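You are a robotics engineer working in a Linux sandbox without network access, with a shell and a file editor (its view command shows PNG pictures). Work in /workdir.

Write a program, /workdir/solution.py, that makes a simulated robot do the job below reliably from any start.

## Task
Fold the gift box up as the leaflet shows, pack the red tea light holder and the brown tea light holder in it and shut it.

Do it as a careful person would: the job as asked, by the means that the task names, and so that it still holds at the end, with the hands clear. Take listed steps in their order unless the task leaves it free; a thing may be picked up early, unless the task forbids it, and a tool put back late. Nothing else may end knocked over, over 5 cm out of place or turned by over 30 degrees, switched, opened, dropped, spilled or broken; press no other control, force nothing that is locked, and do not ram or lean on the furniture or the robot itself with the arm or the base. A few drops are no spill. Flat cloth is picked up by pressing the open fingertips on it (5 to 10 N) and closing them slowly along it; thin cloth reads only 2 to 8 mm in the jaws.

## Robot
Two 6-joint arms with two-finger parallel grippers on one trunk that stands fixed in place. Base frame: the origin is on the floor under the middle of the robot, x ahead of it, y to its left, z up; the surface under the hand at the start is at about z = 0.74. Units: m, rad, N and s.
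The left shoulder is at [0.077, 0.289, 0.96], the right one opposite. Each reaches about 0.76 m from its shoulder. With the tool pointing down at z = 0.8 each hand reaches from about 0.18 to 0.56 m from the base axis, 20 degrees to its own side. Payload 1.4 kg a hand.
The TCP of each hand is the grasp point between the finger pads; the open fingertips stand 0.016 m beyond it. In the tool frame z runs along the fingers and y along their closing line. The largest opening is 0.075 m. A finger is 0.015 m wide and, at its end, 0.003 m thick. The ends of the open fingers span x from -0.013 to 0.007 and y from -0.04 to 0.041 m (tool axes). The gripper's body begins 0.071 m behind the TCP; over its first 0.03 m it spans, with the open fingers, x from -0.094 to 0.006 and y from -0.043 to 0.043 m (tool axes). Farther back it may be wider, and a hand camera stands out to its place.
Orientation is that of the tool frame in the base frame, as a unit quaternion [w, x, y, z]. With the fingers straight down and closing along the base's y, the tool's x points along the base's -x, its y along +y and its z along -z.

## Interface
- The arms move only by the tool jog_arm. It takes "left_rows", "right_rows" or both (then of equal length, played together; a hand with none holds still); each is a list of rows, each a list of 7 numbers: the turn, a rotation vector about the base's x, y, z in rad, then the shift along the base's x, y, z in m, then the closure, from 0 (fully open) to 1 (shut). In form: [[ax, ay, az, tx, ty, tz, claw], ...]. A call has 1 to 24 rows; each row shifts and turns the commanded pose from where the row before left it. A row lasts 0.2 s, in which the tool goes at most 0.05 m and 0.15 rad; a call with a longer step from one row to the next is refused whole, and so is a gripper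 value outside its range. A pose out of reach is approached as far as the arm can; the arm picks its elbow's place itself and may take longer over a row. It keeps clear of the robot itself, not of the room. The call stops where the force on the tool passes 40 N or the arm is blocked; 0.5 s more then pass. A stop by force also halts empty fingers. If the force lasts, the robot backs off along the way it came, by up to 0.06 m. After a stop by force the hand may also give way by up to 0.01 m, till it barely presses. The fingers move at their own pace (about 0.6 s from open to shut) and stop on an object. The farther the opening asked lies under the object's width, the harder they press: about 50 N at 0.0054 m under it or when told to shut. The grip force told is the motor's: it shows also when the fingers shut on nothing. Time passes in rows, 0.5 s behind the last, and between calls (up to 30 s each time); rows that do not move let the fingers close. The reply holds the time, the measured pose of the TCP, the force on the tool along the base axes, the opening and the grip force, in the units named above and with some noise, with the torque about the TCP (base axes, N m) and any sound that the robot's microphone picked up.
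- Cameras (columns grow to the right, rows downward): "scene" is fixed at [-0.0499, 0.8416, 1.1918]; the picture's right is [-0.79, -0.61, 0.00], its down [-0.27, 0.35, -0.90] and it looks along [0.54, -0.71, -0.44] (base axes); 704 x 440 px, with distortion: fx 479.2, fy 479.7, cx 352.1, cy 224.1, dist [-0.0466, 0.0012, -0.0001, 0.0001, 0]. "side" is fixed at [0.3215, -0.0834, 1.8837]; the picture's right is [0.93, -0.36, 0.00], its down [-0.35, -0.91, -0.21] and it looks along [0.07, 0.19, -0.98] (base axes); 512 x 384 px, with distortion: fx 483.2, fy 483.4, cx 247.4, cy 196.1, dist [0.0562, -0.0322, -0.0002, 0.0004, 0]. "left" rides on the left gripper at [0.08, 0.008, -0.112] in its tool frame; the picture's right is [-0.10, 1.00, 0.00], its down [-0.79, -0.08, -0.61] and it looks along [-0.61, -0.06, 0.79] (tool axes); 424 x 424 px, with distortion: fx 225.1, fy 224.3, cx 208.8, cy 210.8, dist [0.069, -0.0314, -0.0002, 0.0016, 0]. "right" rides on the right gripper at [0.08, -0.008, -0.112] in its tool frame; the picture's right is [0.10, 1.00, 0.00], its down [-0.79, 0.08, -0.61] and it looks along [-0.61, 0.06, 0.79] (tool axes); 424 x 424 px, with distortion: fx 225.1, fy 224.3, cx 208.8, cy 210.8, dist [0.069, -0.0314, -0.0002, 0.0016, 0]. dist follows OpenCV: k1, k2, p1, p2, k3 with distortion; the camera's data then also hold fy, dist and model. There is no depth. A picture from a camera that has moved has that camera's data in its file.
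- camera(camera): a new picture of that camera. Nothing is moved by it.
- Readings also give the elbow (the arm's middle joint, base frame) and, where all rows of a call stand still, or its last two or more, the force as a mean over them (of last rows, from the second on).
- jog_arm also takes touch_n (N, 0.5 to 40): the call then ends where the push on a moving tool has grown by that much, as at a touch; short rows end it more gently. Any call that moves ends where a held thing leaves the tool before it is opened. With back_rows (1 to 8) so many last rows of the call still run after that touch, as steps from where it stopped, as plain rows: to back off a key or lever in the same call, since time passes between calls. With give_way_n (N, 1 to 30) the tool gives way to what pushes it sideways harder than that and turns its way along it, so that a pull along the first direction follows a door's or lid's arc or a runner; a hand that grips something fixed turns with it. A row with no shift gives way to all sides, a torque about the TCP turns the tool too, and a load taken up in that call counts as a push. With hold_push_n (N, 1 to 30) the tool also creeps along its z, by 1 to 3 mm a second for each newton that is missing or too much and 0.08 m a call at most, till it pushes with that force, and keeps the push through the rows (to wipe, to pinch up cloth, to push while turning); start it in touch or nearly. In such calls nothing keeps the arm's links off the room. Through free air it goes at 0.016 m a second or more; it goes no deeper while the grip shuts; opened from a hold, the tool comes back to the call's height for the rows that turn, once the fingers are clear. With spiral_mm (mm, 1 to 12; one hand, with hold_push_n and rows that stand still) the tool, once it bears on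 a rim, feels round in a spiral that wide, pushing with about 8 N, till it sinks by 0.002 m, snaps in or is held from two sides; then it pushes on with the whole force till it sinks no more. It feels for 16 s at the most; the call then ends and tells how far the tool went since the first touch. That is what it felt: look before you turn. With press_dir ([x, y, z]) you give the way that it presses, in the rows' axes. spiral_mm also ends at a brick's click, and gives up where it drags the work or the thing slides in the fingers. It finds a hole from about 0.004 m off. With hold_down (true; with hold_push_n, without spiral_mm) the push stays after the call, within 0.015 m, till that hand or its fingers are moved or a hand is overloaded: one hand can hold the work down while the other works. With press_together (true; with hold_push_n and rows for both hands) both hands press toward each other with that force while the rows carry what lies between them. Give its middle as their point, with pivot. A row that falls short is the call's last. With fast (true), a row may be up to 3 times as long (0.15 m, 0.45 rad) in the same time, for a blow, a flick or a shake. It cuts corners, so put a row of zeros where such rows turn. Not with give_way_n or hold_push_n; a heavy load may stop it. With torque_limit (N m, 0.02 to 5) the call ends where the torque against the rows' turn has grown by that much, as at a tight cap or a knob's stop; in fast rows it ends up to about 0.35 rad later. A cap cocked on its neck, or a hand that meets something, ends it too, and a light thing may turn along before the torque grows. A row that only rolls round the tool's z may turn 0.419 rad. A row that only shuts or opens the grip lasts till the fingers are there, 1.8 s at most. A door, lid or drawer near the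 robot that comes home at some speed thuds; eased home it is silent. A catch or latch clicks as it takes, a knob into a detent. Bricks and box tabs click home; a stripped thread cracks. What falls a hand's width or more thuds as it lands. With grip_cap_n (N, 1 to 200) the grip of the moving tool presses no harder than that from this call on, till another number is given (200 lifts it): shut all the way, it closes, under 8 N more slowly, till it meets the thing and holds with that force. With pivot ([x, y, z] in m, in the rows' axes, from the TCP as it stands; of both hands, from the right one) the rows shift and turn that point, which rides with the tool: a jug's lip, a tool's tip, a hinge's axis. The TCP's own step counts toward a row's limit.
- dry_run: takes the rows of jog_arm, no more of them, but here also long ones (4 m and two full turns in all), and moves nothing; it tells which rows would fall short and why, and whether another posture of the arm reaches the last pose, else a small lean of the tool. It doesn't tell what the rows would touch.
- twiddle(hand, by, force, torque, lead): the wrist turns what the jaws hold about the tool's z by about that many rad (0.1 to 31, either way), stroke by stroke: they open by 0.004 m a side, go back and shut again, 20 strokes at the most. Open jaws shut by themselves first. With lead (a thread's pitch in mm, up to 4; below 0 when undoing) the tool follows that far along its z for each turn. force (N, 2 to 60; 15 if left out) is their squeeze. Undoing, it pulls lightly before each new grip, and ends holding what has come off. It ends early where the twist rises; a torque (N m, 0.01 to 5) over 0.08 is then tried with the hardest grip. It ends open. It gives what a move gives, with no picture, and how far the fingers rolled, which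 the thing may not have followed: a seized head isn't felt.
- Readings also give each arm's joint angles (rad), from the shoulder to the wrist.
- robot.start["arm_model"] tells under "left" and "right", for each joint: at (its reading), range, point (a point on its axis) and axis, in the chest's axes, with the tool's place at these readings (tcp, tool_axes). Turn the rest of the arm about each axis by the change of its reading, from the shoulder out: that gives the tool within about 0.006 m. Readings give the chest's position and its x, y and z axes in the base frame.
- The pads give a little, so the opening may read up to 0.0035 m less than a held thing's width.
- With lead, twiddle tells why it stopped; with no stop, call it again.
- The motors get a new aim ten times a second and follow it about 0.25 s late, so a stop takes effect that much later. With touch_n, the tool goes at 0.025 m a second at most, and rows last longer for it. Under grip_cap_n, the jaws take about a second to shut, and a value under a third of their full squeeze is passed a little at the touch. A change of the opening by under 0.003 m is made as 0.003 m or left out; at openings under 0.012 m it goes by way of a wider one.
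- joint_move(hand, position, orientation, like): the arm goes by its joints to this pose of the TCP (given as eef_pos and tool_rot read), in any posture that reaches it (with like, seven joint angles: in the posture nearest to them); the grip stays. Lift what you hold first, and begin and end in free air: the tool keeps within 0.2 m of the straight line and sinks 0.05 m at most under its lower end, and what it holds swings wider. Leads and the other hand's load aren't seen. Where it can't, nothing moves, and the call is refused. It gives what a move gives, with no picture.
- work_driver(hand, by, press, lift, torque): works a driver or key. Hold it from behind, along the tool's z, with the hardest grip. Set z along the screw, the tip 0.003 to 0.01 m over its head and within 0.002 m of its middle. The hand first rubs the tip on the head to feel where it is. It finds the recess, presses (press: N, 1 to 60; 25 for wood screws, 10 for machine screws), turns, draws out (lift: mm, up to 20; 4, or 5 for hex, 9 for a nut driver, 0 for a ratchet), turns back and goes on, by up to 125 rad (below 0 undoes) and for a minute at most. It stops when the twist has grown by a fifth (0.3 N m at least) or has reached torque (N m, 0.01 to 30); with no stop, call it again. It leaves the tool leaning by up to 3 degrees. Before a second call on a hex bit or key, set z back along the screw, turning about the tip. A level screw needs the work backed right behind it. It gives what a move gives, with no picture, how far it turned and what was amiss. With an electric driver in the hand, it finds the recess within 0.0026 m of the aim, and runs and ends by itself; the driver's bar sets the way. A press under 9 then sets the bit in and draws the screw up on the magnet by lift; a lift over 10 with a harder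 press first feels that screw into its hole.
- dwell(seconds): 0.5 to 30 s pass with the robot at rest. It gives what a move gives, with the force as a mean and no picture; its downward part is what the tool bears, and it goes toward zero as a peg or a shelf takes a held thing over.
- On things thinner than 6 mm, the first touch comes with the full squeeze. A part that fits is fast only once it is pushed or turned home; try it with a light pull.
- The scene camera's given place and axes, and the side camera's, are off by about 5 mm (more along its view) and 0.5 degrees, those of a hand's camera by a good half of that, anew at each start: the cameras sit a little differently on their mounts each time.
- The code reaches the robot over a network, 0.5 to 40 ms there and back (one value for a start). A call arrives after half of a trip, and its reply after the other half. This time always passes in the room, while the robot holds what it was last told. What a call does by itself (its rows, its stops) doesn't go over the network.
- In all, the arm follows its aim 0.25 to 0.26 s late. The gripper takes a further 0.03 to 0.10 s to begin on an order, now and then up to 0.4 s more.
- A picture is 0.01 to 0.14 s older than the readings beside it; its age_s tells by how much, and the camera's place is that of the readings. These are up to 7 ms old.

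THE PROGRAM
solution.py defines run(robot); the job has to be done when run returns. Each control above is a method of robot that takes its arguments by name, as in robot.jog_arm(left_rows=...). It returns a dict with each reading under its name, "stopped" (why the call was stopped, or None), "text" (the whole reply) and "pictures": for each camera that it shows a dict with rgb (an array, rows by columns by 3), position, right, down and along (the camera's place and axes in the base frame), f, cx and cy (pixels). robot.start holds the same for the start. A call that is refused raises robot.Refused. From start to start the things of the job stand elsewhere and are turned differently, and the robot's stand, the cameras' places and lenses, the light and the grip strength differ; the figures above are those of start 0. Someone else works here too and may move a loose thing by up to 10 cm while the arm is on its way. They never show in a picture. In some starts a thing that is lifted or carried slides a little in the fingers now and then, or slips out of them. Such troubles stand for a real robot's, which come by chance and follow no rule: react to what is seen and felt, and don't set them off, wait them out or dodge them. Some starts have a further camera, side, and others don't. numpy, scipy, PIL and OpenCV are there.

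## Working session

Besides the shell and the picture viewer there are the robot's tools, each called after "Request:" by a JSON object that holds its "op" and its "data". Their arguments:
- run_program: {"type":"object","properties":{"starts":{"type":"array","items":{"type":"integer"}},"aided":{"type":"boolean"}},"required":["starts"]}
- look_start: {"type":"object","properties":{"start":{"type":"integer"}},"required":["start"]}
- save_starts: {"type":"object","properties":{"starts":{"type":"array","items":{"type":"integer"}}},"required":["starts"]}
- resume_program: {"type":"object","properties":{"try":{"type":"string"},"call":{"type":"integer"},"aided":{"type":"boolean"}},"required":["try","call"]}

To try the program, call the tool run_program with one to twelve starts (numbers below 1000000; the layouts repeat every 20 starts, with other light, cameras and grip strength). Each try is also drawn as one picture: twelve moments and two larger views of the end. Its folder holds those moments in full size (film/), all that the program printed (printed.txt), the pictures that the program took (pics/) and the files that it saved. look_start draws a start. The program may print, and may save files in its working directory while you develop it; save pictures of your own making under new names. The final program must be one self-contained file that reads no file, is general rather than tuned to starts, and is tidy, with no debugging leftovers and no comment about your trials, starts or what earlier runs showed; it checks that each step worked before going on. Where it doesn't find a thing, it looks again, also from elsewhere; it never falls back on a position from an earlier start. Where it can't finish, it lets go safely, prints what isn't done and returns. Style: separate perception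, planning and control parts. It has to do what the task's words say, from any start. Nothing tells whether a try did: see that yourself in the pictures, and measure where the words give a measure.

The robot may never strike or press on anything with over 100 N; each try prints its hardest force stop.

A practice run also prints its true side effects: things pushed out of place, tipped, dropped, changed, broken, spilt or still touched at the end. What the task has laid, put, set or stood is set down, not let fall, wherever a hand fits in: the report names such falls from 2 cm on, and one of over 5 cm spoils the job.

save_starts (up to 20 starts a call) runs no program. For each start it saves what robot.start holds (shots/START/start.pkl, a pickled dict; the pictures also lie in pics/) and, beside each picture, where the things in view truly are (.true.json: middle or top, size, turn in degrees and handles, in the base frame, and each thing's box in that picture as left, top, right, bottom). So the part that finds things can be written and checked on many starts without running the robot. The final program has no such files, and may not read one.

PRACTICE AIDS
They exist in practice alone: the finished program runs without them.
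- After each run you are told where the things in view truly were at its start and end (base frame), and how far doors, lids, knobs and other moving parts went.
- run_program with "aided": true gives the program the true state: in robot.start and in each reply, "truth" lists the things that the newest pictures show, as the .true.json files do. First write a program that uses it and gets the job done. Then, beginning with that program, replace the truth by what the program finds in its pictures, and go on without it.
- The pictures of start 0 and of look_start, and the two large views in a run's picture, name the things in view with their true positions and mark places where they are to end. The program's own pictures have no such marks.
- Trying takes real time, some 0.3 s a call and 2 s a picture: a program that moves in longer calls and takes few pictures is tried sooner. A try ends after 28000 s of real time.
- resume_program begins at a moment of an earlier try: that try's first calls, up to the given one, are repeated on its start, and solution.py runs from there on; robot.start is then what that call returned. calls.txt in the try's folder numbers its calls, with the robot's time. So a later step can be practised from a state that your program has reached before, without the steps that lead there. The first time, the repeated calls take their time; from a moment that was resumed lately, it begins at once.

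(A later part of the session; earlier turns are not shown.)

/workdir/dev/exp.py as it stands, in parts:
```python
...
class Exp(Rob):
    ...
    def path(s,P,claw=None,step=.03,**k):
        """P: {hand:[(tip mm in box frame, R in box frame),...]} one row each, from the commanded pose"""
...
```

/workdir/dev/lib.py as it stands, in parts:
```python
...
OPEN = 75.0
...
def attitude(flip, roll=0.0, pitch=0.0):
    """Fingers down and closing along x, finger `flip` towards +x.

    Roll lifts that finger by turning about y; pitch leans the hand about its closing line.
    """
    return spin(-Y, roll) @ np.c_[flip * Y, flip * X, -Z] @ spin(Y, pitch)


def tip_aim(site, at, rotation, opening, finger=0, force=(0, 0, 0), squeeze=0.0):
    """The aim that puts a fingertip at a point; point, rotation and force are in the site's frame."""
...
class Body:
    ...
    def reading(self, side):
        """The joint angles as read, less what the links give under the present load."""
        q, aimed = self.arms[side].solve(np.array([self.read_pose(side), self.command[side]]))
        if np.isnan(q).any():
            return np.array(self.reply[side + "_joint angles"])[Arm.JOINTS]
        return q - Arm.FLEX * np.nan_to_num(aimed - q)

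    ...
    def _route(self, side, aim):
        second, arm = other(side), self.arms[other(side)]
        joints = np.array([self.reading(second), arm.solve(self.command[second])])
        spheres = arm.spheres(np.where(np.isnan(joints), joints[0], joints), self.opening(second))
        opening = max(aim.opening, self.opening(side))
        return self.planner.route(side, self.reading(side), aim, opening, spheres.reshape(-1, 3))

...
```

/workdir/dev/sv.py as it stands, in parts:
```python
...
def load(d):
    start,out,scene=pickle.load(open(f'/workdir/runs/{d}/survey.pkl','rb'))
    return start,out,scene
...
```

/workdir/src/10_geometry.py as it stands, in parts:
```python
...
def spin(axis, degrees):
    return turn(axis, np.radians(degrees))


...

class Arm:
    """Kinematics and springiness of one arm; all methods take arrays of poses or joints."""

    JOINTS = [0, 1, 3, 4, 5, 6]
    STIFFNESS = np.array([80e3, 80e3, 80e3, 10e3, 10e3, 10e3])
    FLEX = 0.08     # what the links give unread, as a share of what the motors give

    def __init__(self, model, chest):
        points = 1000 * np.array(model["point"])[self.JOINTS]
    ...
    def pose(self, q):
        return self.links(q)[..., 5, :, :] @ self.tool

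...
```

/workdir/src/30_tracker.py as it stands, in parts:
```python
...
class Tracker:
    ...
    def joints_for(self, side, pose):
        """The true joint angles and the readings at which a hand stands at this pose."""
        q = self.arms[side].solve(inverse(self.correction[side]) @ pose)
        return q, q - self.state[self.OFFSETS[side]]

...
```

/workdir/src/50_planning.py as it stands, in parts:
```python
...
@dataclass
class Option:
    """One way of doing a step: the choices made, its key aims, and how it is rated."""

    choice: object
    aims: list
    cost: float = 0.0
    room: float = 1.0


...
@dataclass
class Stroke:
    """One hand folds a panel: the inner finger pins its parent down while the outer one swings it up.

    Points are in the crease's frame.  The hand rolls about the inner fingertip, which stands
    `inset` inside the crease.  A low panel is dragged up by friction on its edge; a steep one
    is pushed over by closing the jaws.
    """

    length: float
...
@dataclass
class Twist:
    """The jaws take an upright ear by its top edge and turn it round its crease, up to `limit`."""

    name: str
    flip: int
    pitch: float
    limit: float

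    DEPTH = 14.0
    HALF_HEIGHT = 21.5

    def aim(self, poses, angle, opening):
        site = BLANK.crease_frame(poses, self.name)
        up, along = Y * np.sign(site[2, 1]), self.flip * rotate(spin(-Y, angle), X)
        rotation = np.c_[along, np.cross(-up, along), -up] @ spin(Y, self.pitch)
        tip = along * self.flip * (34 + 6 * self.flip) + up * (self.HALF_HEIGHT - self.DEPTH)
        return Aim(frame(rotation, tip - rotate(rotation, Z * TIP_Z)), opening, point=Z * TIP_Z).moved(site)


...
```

Request:
{"op": "run_program", "data": {"starts": [21,22,36,37], "aided": true}}

```text
start 21: the program ran to its end; ended at 1812 s after 895 calls; force stops 0; side effects: none; picture: runs/065_start21/film.png
truly, at the start (base frame, m): gift box middle [0.297, 0.159, 0.741], turned 23.0 degrees; tea light holder middle [0.224, -0.11, 0.749], turned -166.0 degrees; gift box inside top [0.297, 0.161, 0.743], turned 23.0 degrees; tea light holder middle [0.432, -0.137, 0.749], turned 95.0 degrees; gift box leaflet middle [0.527, 0.166, 0.887], turned -91.0 degrees; gift box right side middle [0.399, 0.203, 0.741], turned to 0.0 degrees (shut 90.0, open 0.0); gift box right back ear middle [0.358, 0.299, 0.741], turned to 0.0 degrees (shut 90.0, open 0.0); gift box right front ear middle [0.441, 0.104, 0.741], turned to -0.0 degrees (shut 90.0, open 0.0); gift box back wall middle [0.256, 0.257, 0.741], turned to -0.0 degrees (shut 90.0, open 0.0); gift box front wall middle [0.338, 0.062, 0.741], turned to -0.0 degrees (shut 90.0, open 0.0); gift box wall top middle [0.349, 0.037, 0.741], turned to -0.0 degrees (shut 90.0, open 0.0); gift box inner wall middle [0.36, 0.012, 0.741], turned to 0.0 degrees (shut 90.0, open 0.0); gift box left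 front ear middle [0.237, 0.017, 0.741], turned to -0.0 degrees (shut 90.0, open 0.0); gift box left side middle [0.195, 0.116, 0.741], turned to 0.0 degrees (shut 90.0, open 0.0); mill head middle [0.335, -0.293, 0.759], turned -90.0 degrees; gift box right lid wing middle [0.308, 0.391, 0.741], turned to 0.0 degrees (shut 90.0, open 0.0)
truly, at the end (base frame, m): gift box middle [0.359, 0.029, 0.741], turned 1.0 degrees; gift box inside top [0.359, 0.03, 0.743], turned 1.0 degrees; tea light holder middle [0.394, 0.019, 0.752], turned -26.0 degrees; gift box lid middle [0.359, 0.034, 0.789], turned to 91.2 degrees (shut 90.0, open 0.0); gift box left back ear middle [0.299, 0.106, 0.766], turned to 89.5 degrees (shut 90.0, open 0.0); gift box back wall middle [0.358, 0.111, 0.766], turned to 89.4 degrees (shut 90.0, open 0.0); gift box left lid wing middle [0.28, 0.03, 0.77], turned to 98.9 degrees (shut 90.0, open 0.0); gift box right back ear middle [0.418, 0.108, 0.766], turned to 89.5 degrees (shut 90.0, open 0.0); gift box left side middle [0.273, 0.028, 0.766], turned to 89.2 degrees (shut 90.0, open 0.0); gift box right lid wing middle [0.441, 0.032, 0.77], turned to 91.6 degrees (shut 90.0, open 0.0); gift box wall top middle [0.36, -0.05, 0.79], turned to 86.0 degrees (shut 90.0, open 0.0); gift box right side middle [0.446, 0.03, 0.766], turned to 89.2 degrees (shut 90.0, open 0.0); gift box leaflet middle [0.53, 0.166, 0.887], turned -90.0 degrees; gift box lid flap middle [0.36, -0.042, 0.768], turned to 88.8 degrees (shut 90.0, open 0.0); gift box inner wall middle [0.36, -0.046, 0.766], turned to 93.2 degrees (shut 90.0, open 0.0); gift box left front ear middle [0.303, -0.05, 0.766], turned to 89.6 degrees (shut 90.0, open 0.0)
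truly, parts that move: gift box right side turns from 90 (shut) to 0 (open) degrees: 0 at the start, 0 to 140.9 on the way, 89.2 at the end; gift box right back ear turns from 90 (shut) to 0 (open) degrees: 0 at the start, -13.3 to 140.5 on the way, 89.5 at the end; gift box right front ear turns from 90 (shut) to 0 (open) degrees: -0 at the start, -13.3 to 140.1 on the way, 89.6 at the end; gift box back wall turns from 90 (shut) to 0 (open) degrees: -0 at the start, -1.3 to 90.5 on the way, 89.4 at the end; gift box front wall turns from 90 (shut) to 0 (open) degrees: -0 at the start, -0.4 to 91.6 on the way, 89.4 at the end; gift box wall top turns from 90 (shut) to 0 (open) degrees: -0 at the start, -0.1 to 143.4 on the way, 86 at the end; gift box inner wall turns from 90 (shut) to 0 (open) degrees: 0 at the start, 0 to 107.1 on the way, 93.2 at the end; gift box left front ear turns from 90 (shut) to 0 (open) degrees: -0 at the start, -10.3 to 139.1 on the way, 89.6 at the end

start 22: the program ran to its end; ended at 1896 s after 918 calls; force stops 1, the hardest at 40 N; side effects: none; picture: runs/065_start22/film.png
truly, at the start (base frame, m): gift box middle [0.336, 0.161, 0.741], turned -8.0 degrees; tea light holder middle [0.25, -0.086, 0.749], turned 34.0 degrees; gift box inside top [0.336, 0.163, 0.743], turned -8.0 degrees; tea light holder middle [0.476, -0.152, 0.749], turned 171.0 degrees; gift box right side middle [0.445, 0.145, 0.741], turned to 0.0 degrees (shut 90.0, open 0.0); gift box back wall middle [0.351, 0.266, 0.741], turned to -0.0 degrees (shut 90.0, open 0.0); mill collar middle [0.305, -0.338, 0.748], turned -90.0 degrees; gift box leaflet middle [0.583, 0.202, 0.887], turned -90.0 degrees; gift box front wall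 middle [0.321, 0.057, 0.741], turned to -0.0 degrees (shut 90.0, open 0.0); gift box right back ear middle [0.46, 0.25, 0.741], turned to 0.0 degrees (shut 90.0, open 0.0); gift box left side middle [0.226, 0.177, 0.741], turned to 0.0 degrees (shut 90.0, open 0.0); gift box wall top middle [0.317, 0.03, 0.741], turned to -0.0 degrees (shut 90.0, open 0.0); gift box right front ear middle [0.43, 0.039, 0.741], turned to -0.0 degrees (shut 90.0, open 0.0); gift box left back ear middle [0.242, 0.282, 0.741], turned to 0.0 degrees (shut 90.0, open 0.0); mill foot middle [0.455, -0.458, 0.827], turned -90.0 degrees; mill knob middle [0.405, -0.338, 0.75], turned -90.0 degrees
truly, at the end (base frame, m): gift box middle [0.31, 0.044, 0.742], turned 43.0 degrees; tea light holder middle [0.249, -0.087, 0.749], turned 35.0 degrees; gift box inside top [0.309, 0.045, 0.743], turned 43.0 degrees; tea light holder middle [0.476, -0.152, 0.749], turned 171.0 degrees; gift box right side middle [0.375, 0.105, 0.766], turned to 83.7 degrees (shut 90.0, open 0.0); gift box right front ear middle [0.411, 0.024, 0.769], turned to 80.5 degrees (shut 90.0, open 0.0); gift box right back ear middle [0.3, 0.147, 0.768], turned to 81.8 degrees (shut 90.0, open 0.0); gift box left front ear middle [0.321, -0.057, 0.769], turned to 83.0 degrees (shut 90.0, open 0.0); gift box front wall middle [0.382, -0.034, 0.742], turned to 0.0 degrees (shut 90.0, open 0.0); gift box left side middle [0.244, -0.017, 0.766], turned to 83.5 degrees (shut 90.0, open 0.0); gift box wall top middle [0.4, -0.053, 0.743], turned to 20.2 degrees (shut 90.0, open 0.0); gift box left back ear middle [0.208, 0.062, 0.768], turned to 82.2 degrees (shut 90.0, open 0.0); gift box inner wall middle [0.417, -0.072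, 0.753], turned to 2.8 degrees (shut 90.0, open 0.0); gift box back wall middle [0.238, 0.122, 0.742], turned to -0.0 degrees (shut 90.0, open 0.0); gift box leaflet middle [0.583, 0.202, 0.887], turned -90.0 degrees; gift box lid middle [0.17, 0.195, 0.741], turned to 0.0 degrees (shut 90.0, open 0.0)
truly, parts that move: gift box right side turns from 90 (shut) to 0 (open) degrees: 0 at the start, 0 to 139.8 on the way, 83.7 at the end; gift box back wall turns from 90 (shut) to 0 (open) degrees: -0 at the start, -0.5 to 0.4 on the way, -0 at the end; gift box front wall turns from 90 (shut) to 0 (open) degrees: -0 at the start, -2.9 to 5 on the way, 0 at the end; gift box right back ear turns from 90 (shut) to 0 (open) degrees: 0 at the start, -11 to 139.6 on the way, 81.8 at the end; gift box left side turns from 90 (shut) to 0 (open) degrees: 0 at the start, 0 to 139.7 on the way, 83.5 at the end; gift box wall top turns from 90 (shut) to 0 (open) degrees: -0 at the start, -1 to 115.1 on the way, 20.2 at the end; gift box right front ear turns from 90 (shut) to 0 (open) degrees: -0 at the start, -11 to 139.9 on the way, 80.5 at the end; gift box left back ear turns from 90 (shut) to 0 (open) degrees: 0 at the start, -10.9 to 140.3 on the way, 82.2 at the end

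start 36: the program ran to its end; ended at 1324 s after 629 calls; force stops 0; side effects: none; picture: runs/065_start36/film.png
truly, at the start (base frame, m): gift box middle [0.411, -0.018, 0.741], turned 19.0 degrees; tea light holder middle [0.388, -0.309, 0.749], turned 144.0 degrees; gift box inside top [0.41, -0.017, 0.743], turned 19.0 degrees; tea light holder middle [0.286, -0.263, 0.749], turned 14.0 degrees; pyramid post middle [0.39, 0.442, 0.8], turned -90.0 degrees; maple band middle [0.325, -0.393, 0.746], turned -90.0 degrees; turned tree middle [0.295, 0.477, 0.765], turned -90.0 degrees; mill head middle [0.435, -0.393, 0.759], turned -90.0 degrees; pyramid post middle [0.39, 0.502, 0.8], turned -90.0 degrees; mill collar middle [0.355, -0.488, 0.748], turned -90.0 degrees; gift box lid flap middle [0.314, 0.268, 0.741], turned to 0.0 degrees (shut 90.0, open 0.0); turned tree middle [0.295, 0.537, 0.765], turned -90.0 degrees; mill knob middle [0.455, -0.488, 0.75], turned -90.0 degrees; pyramid post middle [0.39, 0.562, 0.8], turned -90.0 degrees; gift box lid middle [0.345, 0.177, 0.741], turned to 0.0 degrees (shut 90.0, open 0.0); gift box right lid wing middle [0.439, 0.212, 0.741], turned to 0.0 degrees (shut 90.0, open 0.0)
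truly, at the end (base frame, m): gift box middle [0.311, 0.151, 0.742], turned 43.0 degrees; tea light holder middle [0.388, -0.309, 0.749], turned 144.0 degrees; gift box inside top [0.31, 0.153, 0.743], turned 43.0 degrees; tea light holder middle [0.286, -0.263, 0.749], turned 14.0 degrees; gift box inner wall middle [0.41, 0.044, 0.767], turned to 7.0 degrees (shut 90.0, open 0.0); gift box left front ear middle [0.321, 0.05, 0.77], turned to 83.6 degrees (shut 90.0, open 0.0); gift box wall top middle [0.401, 0.055, 0.744], turned to 51.7 degrees (shut 90.0, open 0.0); gift box front wall middle [0.383, 0.074, 0.742], turned to 0.0 degrees (shut 90.0, open 0.0); gift box right front ear middle [0.411, 0.133, 0.769], turned to 83.1 degrees (shut 90.0, open 0.0); gift box left side middle [0.245, 0.09, 0.765], turned to 81.6 degrees (shut 90.0, open 0.0); turned tree middle [0.295, 0.537, 0.765], turned -90.0 degrees; turned tree middle [0.295, 0.477, 0.765], turned -90.0 degrees; pyramid post middle [0.39, 0.502, 0.8], turned -90.0 degrees; turned tree middle [0.295, 0.597, 0.765], turned -90.0 degrees; pyramid post middle [0.39, 0.562, 0.8], turned -90.0 degrees; pyramid post middle [0.39, 0.442, 0.8], turned -90.0 degrees
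truly, parts that move: gift box lid flap turns from 90 (shut) to 0 (open) degrees: 0 at the start, 0 to 0 on the way, 0 at the end; gift box lid turns from 90 (shut) to 0 (open) degrees: 0 at the start, -0.4 to 0.8 on the way, 0.1 at the end; gift box right lid wing turns from 90 (shut) to 0 (open) degrees: 0 at the start, 0 to 0.3 on the way, 0.3 at the end; gift box left side turns from 90 (shut) to 0 (open) degrees: 0 at the start, 0 to 138.7 on the way, 81.6 at the end; gift box left front ear turns from 90 (shut) to 0 (open) degrees: -0 at the start, -9.5 to 140.2 on the way, 83.6 at the end; gift box left lid wing turns from 90 (shut) to 0 (open) degrees: 0 at the start, 0 to 0.2 on the way, 0.2 at the end; gift box left back ear turns from 90 (shut) to 0 (open) degrees: 0 at the start, -9.4 to 140.3 on the way, 82 at the end; gift box back wall turns from 90 (shut) to 0 (open) degrees: -0 at the start, -0.8 to 0.5 on the way, -0 at the end

start 37: the program ran to its end; ended at 255 s after 152 calls; force stops 0; side effects: none; picture: runs/065_start37/film.png
truly, at the start (base frame, m): gift box middle [0.377, -0.007, 0.741], turned 18.0 degrees; tea light holder middle [0.337, -0.318, 0.749], turned 89.0 degrees; gift box inside top [0.377, -0.005, 0.743], turned 18.0 degrees; tea light holder middle [0.532, -0.251, 0.749], turned -24.0 degrees; pyramid post middle [0.39, 0.442, 0.8], turned -90.0 degrees; turned tree middle [0.295, 0.477, 0.765], turned -90.0 degrees; pyramid post middle [0.39, 0.502, 0.8], turned -90.0 degrees; gift box lid flap middle [0.285, 0.281, 0.741], turned to 0.0 degrees (shut 90.0, open 0.0); turned tree middle [0.295, 0.537, 0.765], turned -90.0 degrees; pyramid post middle [0.39, 0.562, 0.8], turned -90.0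 degrees; turned tree middle [0.295, 0.597, 0.765], turned -90.0 degrees; pyramid post middle [0.39, 0.622, 0.8], turned -90.0 degrees; gift box right lid wing middle [0.409, 0.223, 0.741], turned to 0.0 degrees (shut 90.0, open 0.0); gift box lid middle [0.314, 0.19, 0.741], turned to -0.0 degrees (shut 90.0, open 0.0); top cross middle [0.492, 0.492, 0.745], turned -90.0 degrees; maple band middle [0.325, -0.393, 0.746], turned -90.0 degrees
truly, at the end (base frame, m): gift box middle [0.377, -0.007, 0.741], turned 18.0 degrees; tea light holder middle [0.337, -0.318, 0.749], turned 89.0 degrees; gift box inside top [0.377, -0.005, 0.743], turned 18.0 degrees; tea light holder middle [0.532, -0.251, 0.749], turned -24.0 degrees; gift box back wall middle [0.345, 0.094, 0.741], turned to -0.0 degrees (shut 90.0, open 0.0); gift box right side middle [0.483, 0.027, 0.741], turned to 0.0 degrees (shut 90.0, open 0.0); gift box right back ear middle [0.45, 0.127, 0.741], turned to 0.0 degrees (shut 90.0, open 0.0); gift box left side middle [0.272, -0.041, 0.741], turned to 0.0 degrees (shut 90.0, open 0.0); gift box left back ear middle [0.24, 0.06, 0.741], turned to 0.0 degrees (shut 90.0, open 0.0); gift box lid middle [0.314, 0.19, 0.741], turned to -0.0 degrees (shut 90.0, open 0.0); gift box front wall middle [0.41, -0.108, 0.741], turned to -0.0 degrees (shut 90.0, open 0.0); gift box leaflet middle [0.633, 0.065, 0.887], turned -91.0 degrees; gift box wall top middle [0.418, -0.134, 0.741], turned to -0.0 degrees (shut 90.0, open 0.0); gift box right lid wing middle [0.409, 0.223, 0.741], turned to 0.0 degrees (shut 90.0, open 0.0); gift box left lid wing middle [0.218, 0.162, 0.741], turned to 0.0 degrees (shut 90.0, open 0.0); gift box right front ear middle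 [0.515, -0.075, 0.741], turned to -0.0 degrees (shut 90.0, open 0.0)
truly, parts that move: gift box lid flap turns from 90 (shut) to 0 (open) degrees: 0 at the start, 0 to 0 on the way, 0 at the end; gift box right lid wing turns from 90 (shut) to 0 (open) degrees: 0 at the start, 0 to 0 on the way, 0 at the end; gift box lid turns from 90 (shut) to 0 (open) degrees: -0 at the start, -0 to -0 on the way, -0 at the end; gift box left front ear turns from 90 (shut) to 0 (open) degrees: -0 at the start, -0 to -0 on the way, -0 at the end; gift box left lid wing turns from 90 (shut) to 0 (open) degrees: 0 at the start, 0 to 0 on the way, 0 at the end; gift box left back ear turns from 90 (shut) to 0 (open) degrees: 0 at the start, 0 to 0 on the way, 0 at the end; gift box back wall turns from 90 (shut) to 0 (open) degrees: -0 at the start, -0 to -0 on the way, -0 at the end; gift box left side turns from 90 (shut) to 0 (open) degrees: 0 at the start, 0 to 0 on the way, 0 at the end
```

```bash
cd /workdir; cat > tools/s <<'E'
#!/bin/bash
# s RUN.. : marks and hitches only
for R in "$@"; do echo "## $R"; grep -E "MARK|HITCH|UNFIN|Error|wall [0-9]" /workdir/runs/$R/out.txt | sed -E 's/=== MARK ([A-Za-z0-9]+) t ([0-9]+).*/\1/; s/ \|.*//; s/; the commanded.*//; s/\(the readings.*//; s/stopped in //' | cut -c1-${W:-90} | tr '\n' ';'; echo; done
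E
chmod +x tools/s; tools/s 065_start21 065_start22 065_start36 065_start37; W=170 tools/k 065_start37 0 60 | head -24
```

```text
## 065_start21
20 survey;77 S1;179 S2;245 E1;282 E2;321 E3;356 E4;488 T;541 F;575 R;628 W1;698 W2;741 P;780 B;822 H1;850 H2;894 D;wall 712 clock 1811.8 n 895;
## 065_start22
20 survey;103 HITCH the box has moved;153 S1;227 S2;252 E1;290 E2;326 E3;350 E4;552 HITCH the box has moved;560 T;583 HITCH the box has moved;UNFINISHED 20 attempts have failed;917 fail;wall 710 clock 1895.7 n 918;
## 065_start36
20 survey;88 S1;170 S2;195 E1;234 E2;258 E3;281 E4;409 HITCH the box has moved;450 HITCH the box has moved;UNFINISHED 20 attempts have failed;628 fail;wall 504 clock 1324.1 n 629;
## 065_start37
11 survey;11 HITCH no free way;18 HITCH no free way;25 HITCH no free way;32 HITCH no free way;39 HITCH no free way;46 HITCH no free way;53 HITCH no free way;60 HITCH no free way;67 HITCH no free way;74 HITCH no free way;81 HITCH no free way;88 HITCH no free way;95 HITCH no free way;102 HITCH no free way;109 HITCH no free way;116 HITCH no free way;123 HITCH no free way;130 HITCH no free way;137 HITCH no free way;144 HITCH no free way;UNFINISHED 20 attempts have failed;151 fail;wall 106 clock 254.6 n 152;
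11 look l q0.95/0.98 j[10 20 -8] err [-8 0 0]
11 look l q0.96/0.93 j[3 0 -1] err [-9 1 1]
11 look l q0.78/0.93 j[2 -4 0] err [-13 2 1]
11 look l q0.88/0.90 j[0 -2 -1] err [-14 3 1]
11 look l q0.93/0.93 j[0 2 0] err [-14 3 1]
11 survey 3 0 200.0 [524.6 -244. 740. ] [328.1 -318.3 740. ] | l [28.9 505.9 265.1] f3 w75 | 
11 === MARK survey t 25 (377, -7, 0, 18.0, 0)
11 plan left 0.9 Stroke(1, p0, a25, r38, press=20.0) None | l [28.9 505.9 265.1] f3 w75 | 
11 HITCH no free way | l [28.9 505.9 265.1] f3 w75 | 
14 HALT row 6 (row 6: joint 4 at its end (1 is at the shoulder); short by 0.007 m and 0.0 rad) | r [-154.2 -223.3 276.7] f1 w75 | [(14, 'right hand out of reach, approach
15 HALT row 5 (row 5: joint 4 at its end (1 is at the shoulder); short by 0.006 m and 0.0 rad) | r [-154.5 -223.1 276.9] f2 w75 | [(15, 'right hand out of reach, approach
16 HALT row 5 (row 5: joint 4 at its end (1 is at the shoulder); short by 0.006 m and 0.0 rad) | r [-154.4 -223.2 276.9] f2 w75 | [(16, 'right hand out of reach, approach
18 look l q0.94/0.98 j[1 2 -1] err [-13 0 1]
18 HITCH no free way | l [5.6 54.1 236.8] f9 w75 | 
21 HALT row 5 (row 5: joint 4 at its end (1 is at the shoulder); short by 0.005 m and 0.0 rad) | r [-153.8 -220.8 277.7] f5 w75 | [(21, 'right hand out of reach, approach
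22 HALT row 5 (row 5: joint 4 at its end (1 is at the shoulder); short by 0.005 m and 0.0 rad) | r [-153.5 -221. 278.7] f2 w75 | [(22, 'right hand out of reach, approache
23 HALT row 5 (row 5: joint 4 at its end (1 is at the shoulder); short by 0.006 m and 0.0 rad) | r [-153.6 -221. 278.7] f1 w75 | [(23, 'right hand out of reach, approache
25 look l q0.94/0.98 j[-2 -2 -1] err [-11 2 1]
25 HITCH no free way | l [-3. 51.8 231.6] f8 w75 | 
28 HALT row 5 (row 5: joint 4 at its end (1 is at the shoulder); short by 0.006 m and 0.0 rad) | r [-157.3 -221.2 279.8] f2 w75 | [(28, 'right hand out of reach, approach
29 HALT row 5 (row 5: joint 4 at its end (1 is at the shoulder); short by 0.006 m and 0.0 rad) | r [-155.8 -222.2 280.9] f7 w75 | [(29, 'right hand out of reach, approach
30 HALT row 5 (row 5: joint 4 at its end (1 is at the shoulder); short by 0.005 m and 0.0 rad) | r [-156. -222. 280.8] f1 w75 | [(30, 'right hand out of reach, approached
32 look l q0.94/0.98 j[2 1 0] err [-12 1 1]
32 HITCH no free way | l [3.8 54.4 232.4] f6 w75 | 
```

```bash
cd /workdir; W=200 tools/k 065_start37 0 10 | head -8; python3 - <<'E'
s=open('src/50_planning.py').read()
i=s.index('class Option');j=s.index('class Stroke')
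print(s[i-11:j])
s=open('src/10_geometry.py').read()
i=s.index('class Arm')
print(s[i:])
E
```

```text
UNFINISHED 20 attempts have failed
wall 106 clock 254.6 n 152
@dataclass
class Option:
    """One way of doing a step: the choices made, its key aims, and how it is rated."""

    choice: object
    aims: list
    cost: float = 0.0
    room: float = 1.0


@dataclass
class Plan:
    """Which hand works in which way, how the other one helps, and the merit of that."""

    merit: float = -np.inf
    side: str = None
    work: Option = None
    help: Option = None


class Planner:
    """Rates aims by how much room the arm has there: 1 is ample, 0 just touches a limit."""

    def __init__(self, tracker):
        self.tracker, self.room = tracker, Room()

    def joints(self, side, aims, motions=np.eye(4)):
        """True and commanded joint angles for the aims, carried along by each of the motions."""
        motions = motions[..., None, :, :]
        poses = motions @ np.array([aim.pose for aim in aims])
        forces = rotate(motions[..., :3, :3], [aim.force for aim in aims])
        true, reading = self.tracker.joints_for(side, poses)
        return true, reading + self.tracker.arms[side].lead(true, place(poses, [aim.point for aim in aims]), forces)

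    def room_at(self, side, true, commanded, openings):
        arm = self.tracker.arms[side]
        room = (np.minimum(arm.margin(commanded), arm.margin(true)) - 0.03) / 0.12
        fit = room > 0
        openings = np.broadcast_to(openings, room.shape)[fit]
        guard = body_clearance(arm.spheres(commanded[fit], openings)) / 20
        things = (self.room.clearance(arm.spheres(true[fit], openings)) - SPHERE_RADII).min(-1) / 15
        room[fit] = np.minimum(room[fit], np.minimum(guard, things))
        return np.minimum(room, 1.0)

    def card(self, touched=(), poses=None):
        """A search tree of points on the raised panels, but for the named ones."""
        poses = self.tracker.panel_poses() if poses is None else poses
        panels = np.r_[BLANK.face_panel, BLANK.edge_panel]
        points = place(poses[panels], np.r_[BLANK.face_point, BLANK.edge_point])
        kept = ~np.isin(panels, [BLANK.index[name] for name in touched]) & (points[:, 2] > TABLE + 8)
        return cKDTree(np.r_[points[kept], np.zeros((1, 3))])

    @staticmethod
    def card_room(card, poses, openings):
        """Room between the hand and the table or the card."""
        centres = carry(poses, hand_spheres(openings))
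        radii = SPHERE_RADII[:centres.shape[-2]]
        room = np.minimum((centres[..., 2] - radii - TABLE)[..., radii > 10].min(-1),
                          (card.query(centres, distance_upper_bound=60)[0] - radii).min(-1))
        return (room + 2) / 8

    def rate_card_room(self, options, touched=(), poses=None, spare=0.0):
        """Limit the options' room to what the card leaves, and drop those that are left with none."""
        card = self.card(touched, poses)
        for option in options:
            room = self.card_room(card, np.array([aim.pose for aim in option.aims]), [aim.opening for aim in option.aims])
            option.room = min(option.room, room.min() - spare)
        return [option for option in options if option.room > 0.15]

    def merits(self, side, options, motions=np.eye(4)):
        """For each motion of the box and each option, the least room along its aims less its cost."""
        aims = [aim for option in options for aim in option.aims]
        room = self.room_at(side, *self.joints(side, aims, motions), [aim.opening for aim in aims])
        tips = np.array([carry(aim.pose, fingertip([-1, 1], aim.opening)) for aim in aims])
        inside = place(motions[..., None, None, :, :], tips)[..., 0].min(-1) - self.room.front
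        room = np.where([aim.force[2] < -5 for aim in aims], np.minimum(room, inside / 20 - 0.2), room)
        starts = np.cumsum([0] + [len(option.aims) for option in options[:-1]])
        room = np.minimum(np.minimum.reduceat(room, starts, -1), [option.room for option in options])
        return np.where(room > 0.15, room - [option.cost for option in options], -np.inf)

    def _swept(self, side, options, motion):
        """For each option, the arm's spheres at its aims, both as they truly are and as they are commanded."""
        aims = [aim for option in options for aim in option.aims]
        spheres = self.tracker.arms[side].spheres(np.array(self.joints(side, aims, motion)), [a.opening for a in aims])
        return spheres.reshape(2, len(options), -1, *spheres.shape[-2:]).swapaxes(0, 1)

    def choose(self, works, helps=None, motion=np.eye(4), sides=SIDES, to_beat=-np.inf):
        """The best plan for the box as it stands, or as it would stand after a motion."""
        best = Plan(to_beat)
        for side in sides if works and helps != [] else ():
            merits = self.merits(side, works, motion)
            if helps is None:
                best = max(best, Plan(merits.max(), side, works[merits.argmax()]), key=lambda plan: plan.merit)
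                continue
            help_merits = self.merits(other(side), helps, motion)
            ranked = [k for k in np.argsort(-help_merits)[:120] if help_merits[k] > best.merit]
            if not ranked or merits.max() <= best.merit:
                continue
            helpers = self._swept(other(side), [helps[k] for k in ranked], motion)
            for i in np.argsort(-merits)[:25]:
                if merits[i] <= best.merit:
                    break
                worker = self._swept(side, [works[i]], motion)[0]
                apart = arm_clearance(worker[:, :, None], helpers[:, :, None]).min((1, 2, 3))
                together = np.minimum(merits[i], help_merits[ranked]) - np.maximum(1 - apart / 50, 0)
                together[apart < 15] = -np.inf
                if together.max() > best.merit:
                    best = Plan(together.max(), side, works[i], helps[ranked[together.argmax()]])
        return best

    def still_fits(self, plan, name):
        """Whether a stroke that was planned earlier still has room."""
        option = Option(plan.work.choice, plan.work.choice.key_aims(BLANK.crease_frame(self.tracker.panel_poses(), name)))
        return self.merits(plan.side, [option])[0] > 0

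    def route(self, side, reading, aim, opening, others):
        """Aims that lead through free air from the present joint readings to the aim, and their room.

        The straight way in joint space is compared with many that pass through two via points.
        """
        arm, card = self.tracker.arms[side], self.card()
        ends = np.array([self.tracker.hand_pose(side, reading), aim.pose])
        goal = self.tracker.joints_for(side, aim.pose)[1]
        chance = np.random.default_rng(0)
        shifts = chance.normal(size=(160, 2, 3)) * (80, 80, 110) * chance.random((160, 1, 1))
        shifts[..., 2] = abs(shifts[..., 2])
        shifts[:8] = np.arange(8)[:, None, None] * 25 * Z
        vias = self.tracker.joints_for(side, frame(origin=shifts) @ ends)[1]
        vias = vias[~np.isnan(vias).any((1, 2))]
        if not len(vias):
            return [], -np.inf
        paths = np.concatenate([np.linspace(reading, vias[:, 0], 5)[1:], np.linspace(vias[:, 0], vias[:, 1], 21)[1:],
                                np.linspace(vias[:, 1], goal, 5)[1:]]).swapaxes(0, 1)
        poses = self.tracker.hand_pose(side, paths)
        spheres = arm.spheres(paths, opening)
        apart = cKDTree(others).query(spheres, k=6)
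        room = np.min([self.room_at(side, paths + self.tracker.state[Tracker.OFFSETS[side]], paths, opening),
                       self.card_room(card, frame(origin=-10 * Z) @ poses, opening),
                       (poses[..., 2, 3] - ends[:, 2, 3].min() + 18) / 12], 0)
        room += np.maximum(1 - room[:, -1:], 0) * (np.arange(28) > 23)
        apart = ((apart[0] - np.tile(SPHERE_RADII, 2)[apart[1]]).min(-1) - SPHERE_RADII + 10).min(-1) / 25
        room = np.minimum(np.minimum(room, apart), 1).min(1)
        best = np.argmax(room - np.linalg.norm(np.diff(poses[..., :3, 3], axis=1), axis=-1).sum(1) / 1000)
        kept = paths[best, [3, *range(5, 24, 2), 27]]
        kept = kept[np.r_[abs(np.diff(kept, axis=0)).max(1) > 1e-3, True]]
        return [Aim(pose, aim.opening) for pose in self.tracker.hand_pose(side, kept)], room[best]


@dataclass

class Arm:
    """Kinematics and springiness of one arm; all methods take arrays of poses or joints."""

    JOINTS = [0, 1, 3, 4, 5, 6]
    STIFFNESS = np.array([80e3, 80e3, 80e3, 10e3, 10e3, 10e3])
    FLEX = 0.08     # what the links give unread, as a share of what the motors give

    def __init__(self, model, chest):
        points = 1000 * np.array(model["point"])[self.JOINTS]
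        axes = unit(np.array(model["axis"])[self.JOINTS])
        axes_of_tool = Rotation.from_matrix(np.array(model["tool_axes"]).T).as_matrix()
        tool = frame(axes_of_tool, 1000 * np.array(model["tcp"]))
        for j, angle in enumerate(np.array(model["at"])[self.JOINTS]):
            back = pivot(turn(axes[j], -angle), points[j])
            points[j + 1:] = carry(back, points[j + 1:])
            axes[j + 1:] = axes[j + 1:] @ back[:3, :3].T
            tool = back @ tool
        shift = 1000 * np.array(chest)
        self.points, self.axes, self.tool = points + shift, axes, frame(origin=shift) @ tool
        self.limits = np.array(model["range"])[self.JOINTS]
        self.wrist = np.r_[self.points[5, 0], self.points[4, 1:]]

    def links(self, q):
        motions, motion = [], np.eye(4)
        for j in range(6):
            motion = motion @ pivot(turn(self.axes[j], q[..., j]), self.points[j])
            motions.append(motion)
        return np.stack(motions, -3)

    def pose(self, q):
        return self.links(q)[..., 5, :, :] @ self.tool

    def joint_lines(self, q):
        links = self.links(q)
        return rotate(links[..., :3, :3], self.axes), place(links, self.points)

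    def solve(self, pose):
        """Joint angles in the elbow-up posture; NaN where the pose is out of reach."""
        points, axes = self.points, self.axes
        motion = pose @ inverse(self.tool)
        reach = place(motion, self.wrist) - points[0]
        azimuth = np.arctan2(reach[..., 1], reach[..., 0])
        unswing = turn(Z, -azimuth)
        attitude = unswing @ motion[..., :3, :3]
        roll_axis = rotate(attitude, axes[5])
        bend = np.arccos(np.clip(roll_axis[..., 1] * axes[5, 1], -1, 1))
        bent = turn(axes[4], bend)
        v = rotate(bent, axes[5])
        pitch = np.arctan2(roll_axis[..., 0], roll_axis[..., 2]) - np.arctan2(v[..., 0], v[..., 2])
        pitched = turn(Y, pitch)
        rest = np.swapaxes(pitched @ bent, -1, -2) @ attitude
        roll = np.arctan2(rest[..., 0, 2], rest[..., 0, 0]) * axes[5, 1]
        end = rotate(unswing, reach) + points[0] - rotate(pitched, self.wrist - points[3]) - points[1]
        upper, fore = points[2] - points[1], points[3] - points[2]
        a, b = np.hypot(upper[0], upper[2]), np.hypot(fore[0], fore[2])
        cosine = (end[..., 0] ** 2 + end[..., 2] ** 2 - a * a - b * b) / (2 * a * b)
        fold = np.arccos(np.where(abs(cosine) < 0.985, cosine, np.nan))
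        elbow = fold - np.arctan2(fore[0], fore[2])
        shoulder = np.arctan2(end[..., 0], end[..., 2]) - np.arctan2(b * np.sin(fold), a + b * np.cos(fold))
        wrist = (pitch - shoulder - elbow + np.pi) % (2 * np.pi) - np.pi
        return np.stack([azimuth * axes[0, 2], shoulder, elbow, wrist, bend, roll], -1)

    def margin(self, q):
        """Radians left to the nearest joint limit or to the stretched elbow."""
        room = np.minimum(q - self.limits[:, 0], self.limits[:, 1] - q).min(-1)
        return np.nan_to_num(np.minimum(room, q[..., 2] - 0.5), nan=-1.0)

    def leverage(self, q, point):
        """Joint torques per newton exerted at a point: one row for each joint."""
        axes, points = self.joint_lines(q)
        return np.cross(axes, np.asarray(point)[..., None, :] - points)

    def lead(self, q, point, force):
        """How far the joints' aim has to run ahead for the hand to exert a force at a point."""
        return rotate(self.leverage(q, point), force) / self.STIFFNESS * (1 + self.FLEX)

    def spheres(self, q, opening):
        """Centres of the spheres that enclose the hand and the arm."""
        links = self.links(q)
        return np.concatenate([
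            carry(links[..., 5, :, :] @ self.tool, hand_spheres(opening)),
            carry(links[..., 3, :, :], self.wrist + np.array(WRIST_SPHERES)[:, :3]),
            carry(links[..., 2, :, :], self.points[3] + np.array(FOREARM_SPHERES)[:, :3]),
            carry(links[..., 1, :, :], self.points[2] + np.array(UPPER_ARM_SPHERES)[:, :3])], -2)
```

```bash
cd /workdir; head -c 1500 runs/065_start37/out.txt | cut -c1-260 | head -8; sed -n 1,12p runs/065_start37/calls.txt | tr '\n' ';'; cat > dev/t1.py <<'E'
import sys;sys.path.insert(0,'/workdir/dev')
from harness import *
np.set_printoptions(precision=2,suppress=True,linewidth=200)
j,n,tr=pickle.load(open('/workdir/runs/065_start37/ck11.pkl','rb'));b=j.body
print(b.arms['right'].limits.T);print(b.reading('right'),b.pose('right')[:3,3])
aim = tip_aim(np.eye(4), (235, -520, 925), spin(Z, -55 + 90) @ attitude(1), OPEN)
r,room=b._route('right',aim);print(room)
for a in r: print(b.tracker.joints_for('right',a.pose)[1],a.pose[:3,3])
E
python3 dev/t1.py
```

```text
11   look l q0.95/0.98 j[10 20 -8]  err [-8  0  0]
11   look l q0.96/0.93 j[ 3  0 -1]  err [-9  1  1]
11   look l q0.78/0.93 j[ 2 -4  0]  err [-13   2   1]
11   look l q0.88/0.90 j[ 0 -2 -1]  err [-14   3   1]
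11   look l q0.93/0.93 j[0 2 0]  err [-14   3   1]
11 survey 3 0 200.0 [ 524.6 -244.   740. ] [ 328.1 -318.3  740. ] | l [ 28.9 505.9 265.1] F[0 0 0] f3 w75 | 
11 === MARK survey t 25  (377, -7, 0, 18.0, 0)
11 plan left 0.9 Stroke(length=47.9, flip=1, pitch=0, along=25, roll=38, press=20.0) None | l [ 28.9 505.9 265.1] F[0 0 0] f3 w75 | 
1 3.3 s jog_arm;2 11.8 s jog_arm;3 11.9 s camera;4 15.1 s jog_arm;5 15.1 s camera;6 18.5 s jog_arm;7 18.5 s camera;8 21.7 s jog_arm;9 21.7 s camera;10 24.9 s jog_arm;11 24.9 s camera;12 31.0 s jog_arm;[[-2.58 -1.54  0.03 -1.54  0.03 -2.06]
 [ 3.02  2.06  3.05  1.54  3.11  2.06]]
[0.12 0.04 1.59 1.52 1.57 0.12] [ 292.18 -265.29 1030.51]
-0.07690320561517505
[0.12 0.04 1.59 1.52 1.57 0.12] [ 292.27 -265.28 1030.51]
[0.02 0.06 1.6  1.48 1.57 0.12] [ 300.92 -289.61 1022.06]
[-0.08  0.08  1.61  1.45  1.57  0.11] [ 306.69 -315.32 1013.47]
[-0.19  0.1   1.63  1.42  1.57  0.1 ] [ 309.39 -342.05 1004.76]
[-0.29  0.11  1.64  1.38  1.57  0.09] [ 308.89 -369.4   995.93]
[-0.39  0.13  1.66  1.35  1.57  0.09] [ 305.08 -396.97  986.99]
[-0.5   0.15  1.67  1.32  1.57  0.08] [ 297.94 -424.32  977.95]
[-0.6   0.17  1.68  1.29  1.57  0.07] [ 287.5  -451.05  968.82]
[-0.7   0.19  1.7   1.25  1.57  0.07] [ 273.82 -476.73  959.61]
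[-0.8   0.21  1.71  1.22  1.57  0.06] [ 257.04 -500.96  950.33]
[-0.91  0.23  1.73  1.19  1.57  0.05] [ 237.34 -523.34  940.98]
```

```bash
cd /workdir; W=140 tools/k 065_start36 281 470 | grep -v "look" | sed -E 's/, press=/ P/; s/ None//'| head -70
```

```text
281 === MARK E4 t 648 (347, 59, 1, -1.0, 0)
281 plan left 0.9 Stroke(-1, p0, a-20, r38 P20.0) | l [42.7 155.2 179. ] f9 w75 |
287 grip 10.0 64.4 | l [-17.4 -118.6 2.9] F[1 1 -21] f22 w64 |
288 top 41.4 53.3 | l [-22.3 -119.8 0.7] F[1 1 -19] f24 w54 | T3
293 plan left 0.6 Stroke(-1, p0, a-20, r32 P18.5) | l [-51. -123.6 121.1] f3 w75 | T3
299 grip 10.7 65.1 | l [-18.2 -118.3 2.6] F[1 2 -19] f21 w65 | T3
300 top 36.4 54.4 | l [-21.1 -122.2 0.4] F[1 2 -17] f21 w55 | T20 I13
305 plan left 0.6 Stroke(-1, p-12, a-10, r38 P17.0) | l [-95.1 -42.2 167.9] f3 w75 | T4
313 grip 7.6 64.2 | l [-10.7 -121. 3.1] F[1 2 -18] f17 w64 | T4
314 top 42.3 51.1 | l [-12.4 -127.4 1.6] F[1 4 -15] f15 w52 | T25 I14
319 plan left 0.6 Stroke(-1, p-12, a-10, r38 P15.5) | l [-50.1 -123. 121.6] f10 w74 | T6
327 grip 8.5 64.2 | l [-9.9 -120.1 3.2] F[1 2 -16] f17 w64 | T7
328 top 44.7 51.5 | l [-12.3 -127.6 1.8] F[0 5 -13] f15 w53 | T31 I14
339 grip 6.0 62.1 | l [-9.7 -121.6 2.2] F[1 2 -17] f18 w62 | T9
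340 top 46.4 49.0 | l [-11.2 -131.3 0.4] F[1 4 -14] f15 w50 | T32 I14
345 slide left Pinch(name='near side', -1, p0, a0) [366. 98.] 30.0 0.9 | l [-49.7 -118.3 121.8] f9 w75 | T10
355 plan left 0.9 Stroke(1, p0, a20, r38 P15) | l [-15.2 -23.8 130.7] f4 w75 | T10
363 grip 14.4 67.9 | l [17.2 -115.9 0.5] F[0 1 -15] f16 w68 | T11
364 top 57.1 54.0 | l [15.4 -108. 1.2] F[3 -3 -21] f19 w55 | LF98 T11
372 plan left 0.8 Stroke(1, p0, a20, r38 P15) | r [-26.7 -158.3 120.7] f1 w75 | T11
382 grip 14.9 67.6 | l [17.6 -115.3 0.5] F[1 1 -15] f13 w68 | T12
383 top 59.2 53.8 | l [17.5 -104.2 -0.4] F[3 -3 -21] f19 w52 | LF98 T11
390 plan left 0.7 Stroke(1, p0, a20, r38 P15) | r [-63.6 -189.5 161.7] f8 w75 | T11
400 grip 11.0 64.4 | l [17.6 -117.5 0.4] F[1 2 -15] f15 w64 | T12
401 HALT row 11 (left hand): the arm was blocked (hand on something outside) | l [16. -117.3 3.2] f1 w52 | LF94 T11
409 HITCH the box has moved | r [-31.7 -167.4 119.7] f6 w75 | T11
424 grip 14.6 65.8 | l [19.2 -114.7 -0.3] F[1 1 -15] f15 w66 | T11
425 top 57.4 54.1 | l [17.3 -112.9 0.2] F[3 0 -16] f19 w53 | LF96 T11
432 plan left 0.6 Stroke(1, p-12, a20, r38 P15) | r [-71.4 -178.8 160.3] f4 w75 | T11
442 grip 10.5 62.8 | l [19.5 -117.3 -0.3] F[0 2 -13] f12 w63 | T12
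443 HALT row 11 (left hand): the arm was blocked (hand on something outside) | l [18.8 -122.4 3.3] f1 w52 | T11
450 HITCH the box has moved | r [-69.3 -195. 159.2] f3 w75 | T11
456 slide left Pinch(name='far side', 1, p0, a0) [312. 164.] 45.0 0.6 | l [23.3 48.7 236.9] f6 w75 | T11
466 plan left 0.7 Stroke(1, p-12, a20, r38 P15) | l [28.2 -32.2 129.7] f2 w75 | T11
UNFINISHED 20 attempts have failed
wall 504 clock 1324.1 n 629
```

```bash
cd /workdir; python3 - <<'E'
s=open('src/50_planning.py').read()
i=s.index('class Stroke');j=s.index('class Twist')
print(s[i-11:j])
E
```

```text
@dataclass
class Stroke:
    """One hand folds a panel: the inner finger pins its parent down while the outer one swings it up.

    Points are in the crease's frame.  The hand rolls about the inner fingertip, which stands
    `inset` inside the crease.  A low panel is dragged up by friction on its edge; a steep one
    is pushed over by closing the jaws.
    """

    length: float
    flip: int
    pitch: float
    along: float
    roll: float
    press: float

    STEEP = 35.0

    def inset(self, angle):
        return min(67 - polar(self.length, angle)[0], 46.0)

    def gap(self, inset, roll, angle):
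        """The opening at which the outer finger holds the panel at this angle."""
        face = np.linspace((0, 0), polar(self.length, angle), 97) + polar(HALF_CARD, angle - 90) + (inset, -HALF_CARD)
        return np.where(face @ polar(1, roll + 90) >= -3.0 * (angle < 90), face @ polar(1, roll), -np.inf).max()

    def first_roll(self, start):
        return -3.0 if start < 8 else 0.0

    def course(self, inset, start, goal):
        """Pairs of the hand's roll and the panel's angle, from its start towards a goal."""
        first = self.first_roll(start)
        if start > self.STEEP:
            angles = np.linspace(start, goal, 2 + int((goal - start) / 8))[1:]
            rolls = np.minimum(np.maximum(angles - 82, np.minimum((angles - start) / 3, 8)), self.roll)
            return [(roll, angle) for roll, angle in zip(rolls, angles) if self.gap(inset, roll, angle) > 12]
        rolls = np.linspace(first, self.roll - 6 * (start < 8), 9)[1:]
        height = (polar(self.length, start) + (inset, -HALF_CARD)) @ polar(1, first + 90)
        lifts = height - np.array([inset, -HALF_CARD]) @ polar(1, rolls + 90)
        return list(zip(rolls, np.minimum(rolls + np.degrees(np.arcsin(np.minimum(lifts / self.length, 1))), goal)))

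    def aim(self, site, inset, roll, opening, press=0.0, push=0.0, squeeze=0.0):
        return tip_aim(site, (-inset, self.along, HALF_CARD), attitude(self.flip, roll, self.pitch),
                       opening, -self.flip, (-push, 0, -press), squeeze)

    def key_aims(self, site):
        first = self.inset(0)
        return [self.aim(site, first, -3, OPEN).raised(55), self.aim(site, first, -3, OPEN, self.press, 3),
                self.aim(site, first, self.roll, 55, self.press, 3), self.aim(site, 45, self.roll, 60, self.press, 3),
                self.aim(site, 45, self.roll, 25, self.press, 3)]


# For each kind of panel: its length, and the places along it for the jaws, best first.
STROKES = {"side": (47.9, (0, -25, 25, -50, 50)), "wing": (39.7, (0, -15, 15)), "flap": (39.3, (0, -30, 30)),
           "wall top": (52.0, (20, 10)), "front wall": (50.5, (20, 10))}


def moving_with(name):
    return [n for n, moved in zip(BLANK.names, BLANK.moved_by[:, BLANK.index[name]]) if moved]


def stroke_options(planner, name, setbacks=()):
    """Ways to stroke a panel; after setbacks they press less, and those that met with them count for less."""
    length, places = next(value for key, value in STROKES.items() if name.endswith(key))
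    site = BLANK.crease_frame(planner.tracker.panel_poses(), name)
    options = []
    for flip, pitch, along, roll in product((1, -1), (0, -12, 12, -24, 24), places, (38, 32)):
        stroke = Stroke(length, flip, pitch, along * flip, roll, max(20 - 1.5 * len(setbacks), 15))
        cost = abs(pitch) / 100 + abs(along - places[0]) / 400 + (38 - roll) / 30
        cost += sum(0.07 + 0.07 * (failed.pitch == pitch) for failed in setbacks if failed.flip == flip)
        options.append(Option(stroke, stroke.key_aims(site), cost))
    return planner.rate_card_room(options, moving_with(name) + ["near front ear", "far front ear"])


def pin_options(planner, spots, force, leans=(0, 20, 38)):
    """Ways for shut fingers to pin the blank down at one of some spots, each given with its cost."""
    options = []
    for (x, y, cost), (rotation, lean) in product(spots, leaning(leans, 4, 6)):
        aim = tip_aim(planner.tracker.box, (x, y, HALF_CARD), rotation, 0.0, force=(0, 0, -force))
        options.append(Option(None, [aim.raised(60), aim], cost + lean / 200))
    return planner.rate_card_room(options, spare=0.7)


@dataclass
```

```bash
cd /workdir; for r in 065_start21 065_start22; do W=120 tools/k $r 350 600 | grep -E " (top|plan|slide|HALT|HITCH) " | sed -E 's/, press=/ P/; s/ None.*//; s/ \| [lr] / /; s/Stroke//; s/ f[0-9]+ w[0-9]+//' | head -42 | tr '\n' ';' ; echo; echo; done
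```

```text
356 slide left Pinch(name='far side', 1, p0, a30) [330. 98.] 15.0 0.8 [51.8 12.6 144.9] |;368 plan right 0.7 (-1, p-12, a-20, r38 P20.0);376 top 41.0 52.8 [-22.6 -123.6 3.9] F[1 3 -21] | T23 I16;389 top 46.6 51.6 [-24.8 -124.7 4.9] F[0 3 -19] | T28 I17 LF95;394 plan right 0.7 (-1, p-12, a-10, r38 P18.5);403 top 56.5 54.0 [-11.8 -117.9 5. ] F[1 3 -19] | T37 I19;417 top 65.8 52.8 [-14.6 -118.2 4.3] F[0 3 -18] | T43 I18;429 top 72.3 50.7 [-12.9 -118.2 4.7] F[0 3 -19] | T48 I18;442 top 79.8 47.2 [-13.2 -116.5 5.1] F[0 3 -19] | T55 I19;454 top 86.6 45.0 [-12.1 -108.3 4.5] F[1 3 -18] | T71 I20;467 top 125.0 23.3 [-10.4 -103.6 6.4] F[0 3 -18] | T104 I17;480 top 160.0 14.2 [-12.9 -94.1 6.9] F[0 3 -20] | T142 I12;488 slide left Pinch(name='near side', -1, p0, a0) [330. 32.] 15.0 0.7 [2.1 -96. 135.4] | T86 I8;499 plan right 0.7 (-1, p0, a-20, r32 P20.0);508 top 36.1 55.0 [-19.5 -69.3 5.2] F[0 3 -22] | F35 T96 I8;520 top 56.0 54.6 [-20.1 -64.3 5.8] F[0 2 -22] | F56 T90 I8;534 top 71.1 51.4 [-20.2 -61.9 5.7] F[0 3 -20] | F69 T82 I7;541 plan right 0.7 RollOver(-1, p0, a0, r-42) [-0. 54.8 4. ] [12.5 -64.3 137. ] | F31 T82 I7;575 plan left 0.6 (1, p12, a0, r32 P20.0);583 top 44.7 51.1 [63.3 214.4 3.9] F[-3 1 -22] | F89 T84 I95 RW44;596 top 73.8 47.4 [55.4 216.6 3.2] F[-4 1 -21] | F89 T84 I95 RW73;

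350 plan left 0.8 (-1, p0, a-20, r32 P20.0);357 top 32.9 50.9 [-18.1 -127. 1.4] F[0 3 -17] | T16 I14;362 plan left 0.6 (-1, p0, a-20, r32 P18.5);370 top 36.5 53.7 [-18.9 -122.7 1.6] F[1 3 -17] | T17 I15;375 slide left Pinch(name='near side', -1, p0, a0) [330. 131.] 30.0 0.8 [-97.1 -41.5 165.7] | T2;385 plan right 0.7 (-1, p-12, a-20, r38 P17.0);396 top 44.9 53.8 [-26.1 -122.2 4.1] F[0 3 -17] | T27 I17 LF96;408 top 50.0 52.8 [-25.2 -122.9 3.2] F[0 3 -18] | T31 I17 LF95;413 plan left 0.8 (1, p0, a20, r38 P15.5);422 HALT row 11 (left hand): the arm was blocked (hand on something outside) [16.7 -120.5 5.6] | T10 I3 LF94;430 plan left 0.6 (1, p0, a20, r32 P15);441 HALT row 9 (left hand): the arm was blocked (hand on something outside) [21. -117.7 5.3] | T10 I3;449 plan right 0.6 (-1, p-12, a-10, r38 P15);456 top 59.9 52.7 [-15.2 -120.2 3.1] F[0 3 -15] | T39 I17;468 top 65.1 50.9 [-14.4 -120.7 2.7] F[0 4 -15] | T46 I18;473 slide left Pinch(name='near side', -1, p0, a0) [312. 164.] 45.0 0.7 [-29.6 -141.1 118.2] | T17 I3;483 plan left 0.7 (1, p-12, a10, r38 P15);490 HALT row 12 (left hand): the arm was blocked (hand on something outside) [9.6 -125.8 7. ] | T21 I5;505 HALT row 12 (left hand): the arm was blocked (hand on something outside) [9.1 -120. 5.4] | T25 I5;512 plan left 0.6 (1, p-12, a20, r38 P15);520 top 85.1 46.0 [10.3 -107.6 3.4] F[1 -1 -19] | F5 T66 RF94 I15;533 top 125.0 22.4 [16.3 -105.6 3.3] F[1 2 -15] | F2 T105 RF110 I13;546 HALT row 18 (left hand): the arm was blocked (hand on something outside) [19.3 -101.6 12.1] | T115 I9;552 HITCH the box has moved [28.4 -145.5 130.9] | T72 I6;560 slide left Pinch(name='far side', 1, p0, a0) [330. 263.] 45.0 0.9 [38.6 -37.5 181.2] | T72 I6;569 plan left 0.7 (-1, p0, a-20, r32 P20.0);578 top 31.7 47.0 [-17.8 -77.2 0.4] F[0 3 -17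] | T25 I3;583 HITCH the box has moved [-42.4 -149.9 125.6] | T25 I3;596 top 30.8 47.0 [-19.7 -74.5 0.6] F[0 2 -19] | T22 I3;
```

```bash
cd /workdir; cat > solution.py <<'E'
import cv2
def run(robot):
    for c in ('scene','left','side','right'):
        try: cv2.imwrite(c+'.png',robot.camera(camera=c)['pictures'][c]['rgb'][...,::-1])
        except Exception as e: print(e)
E
```

```text
(no output)
```

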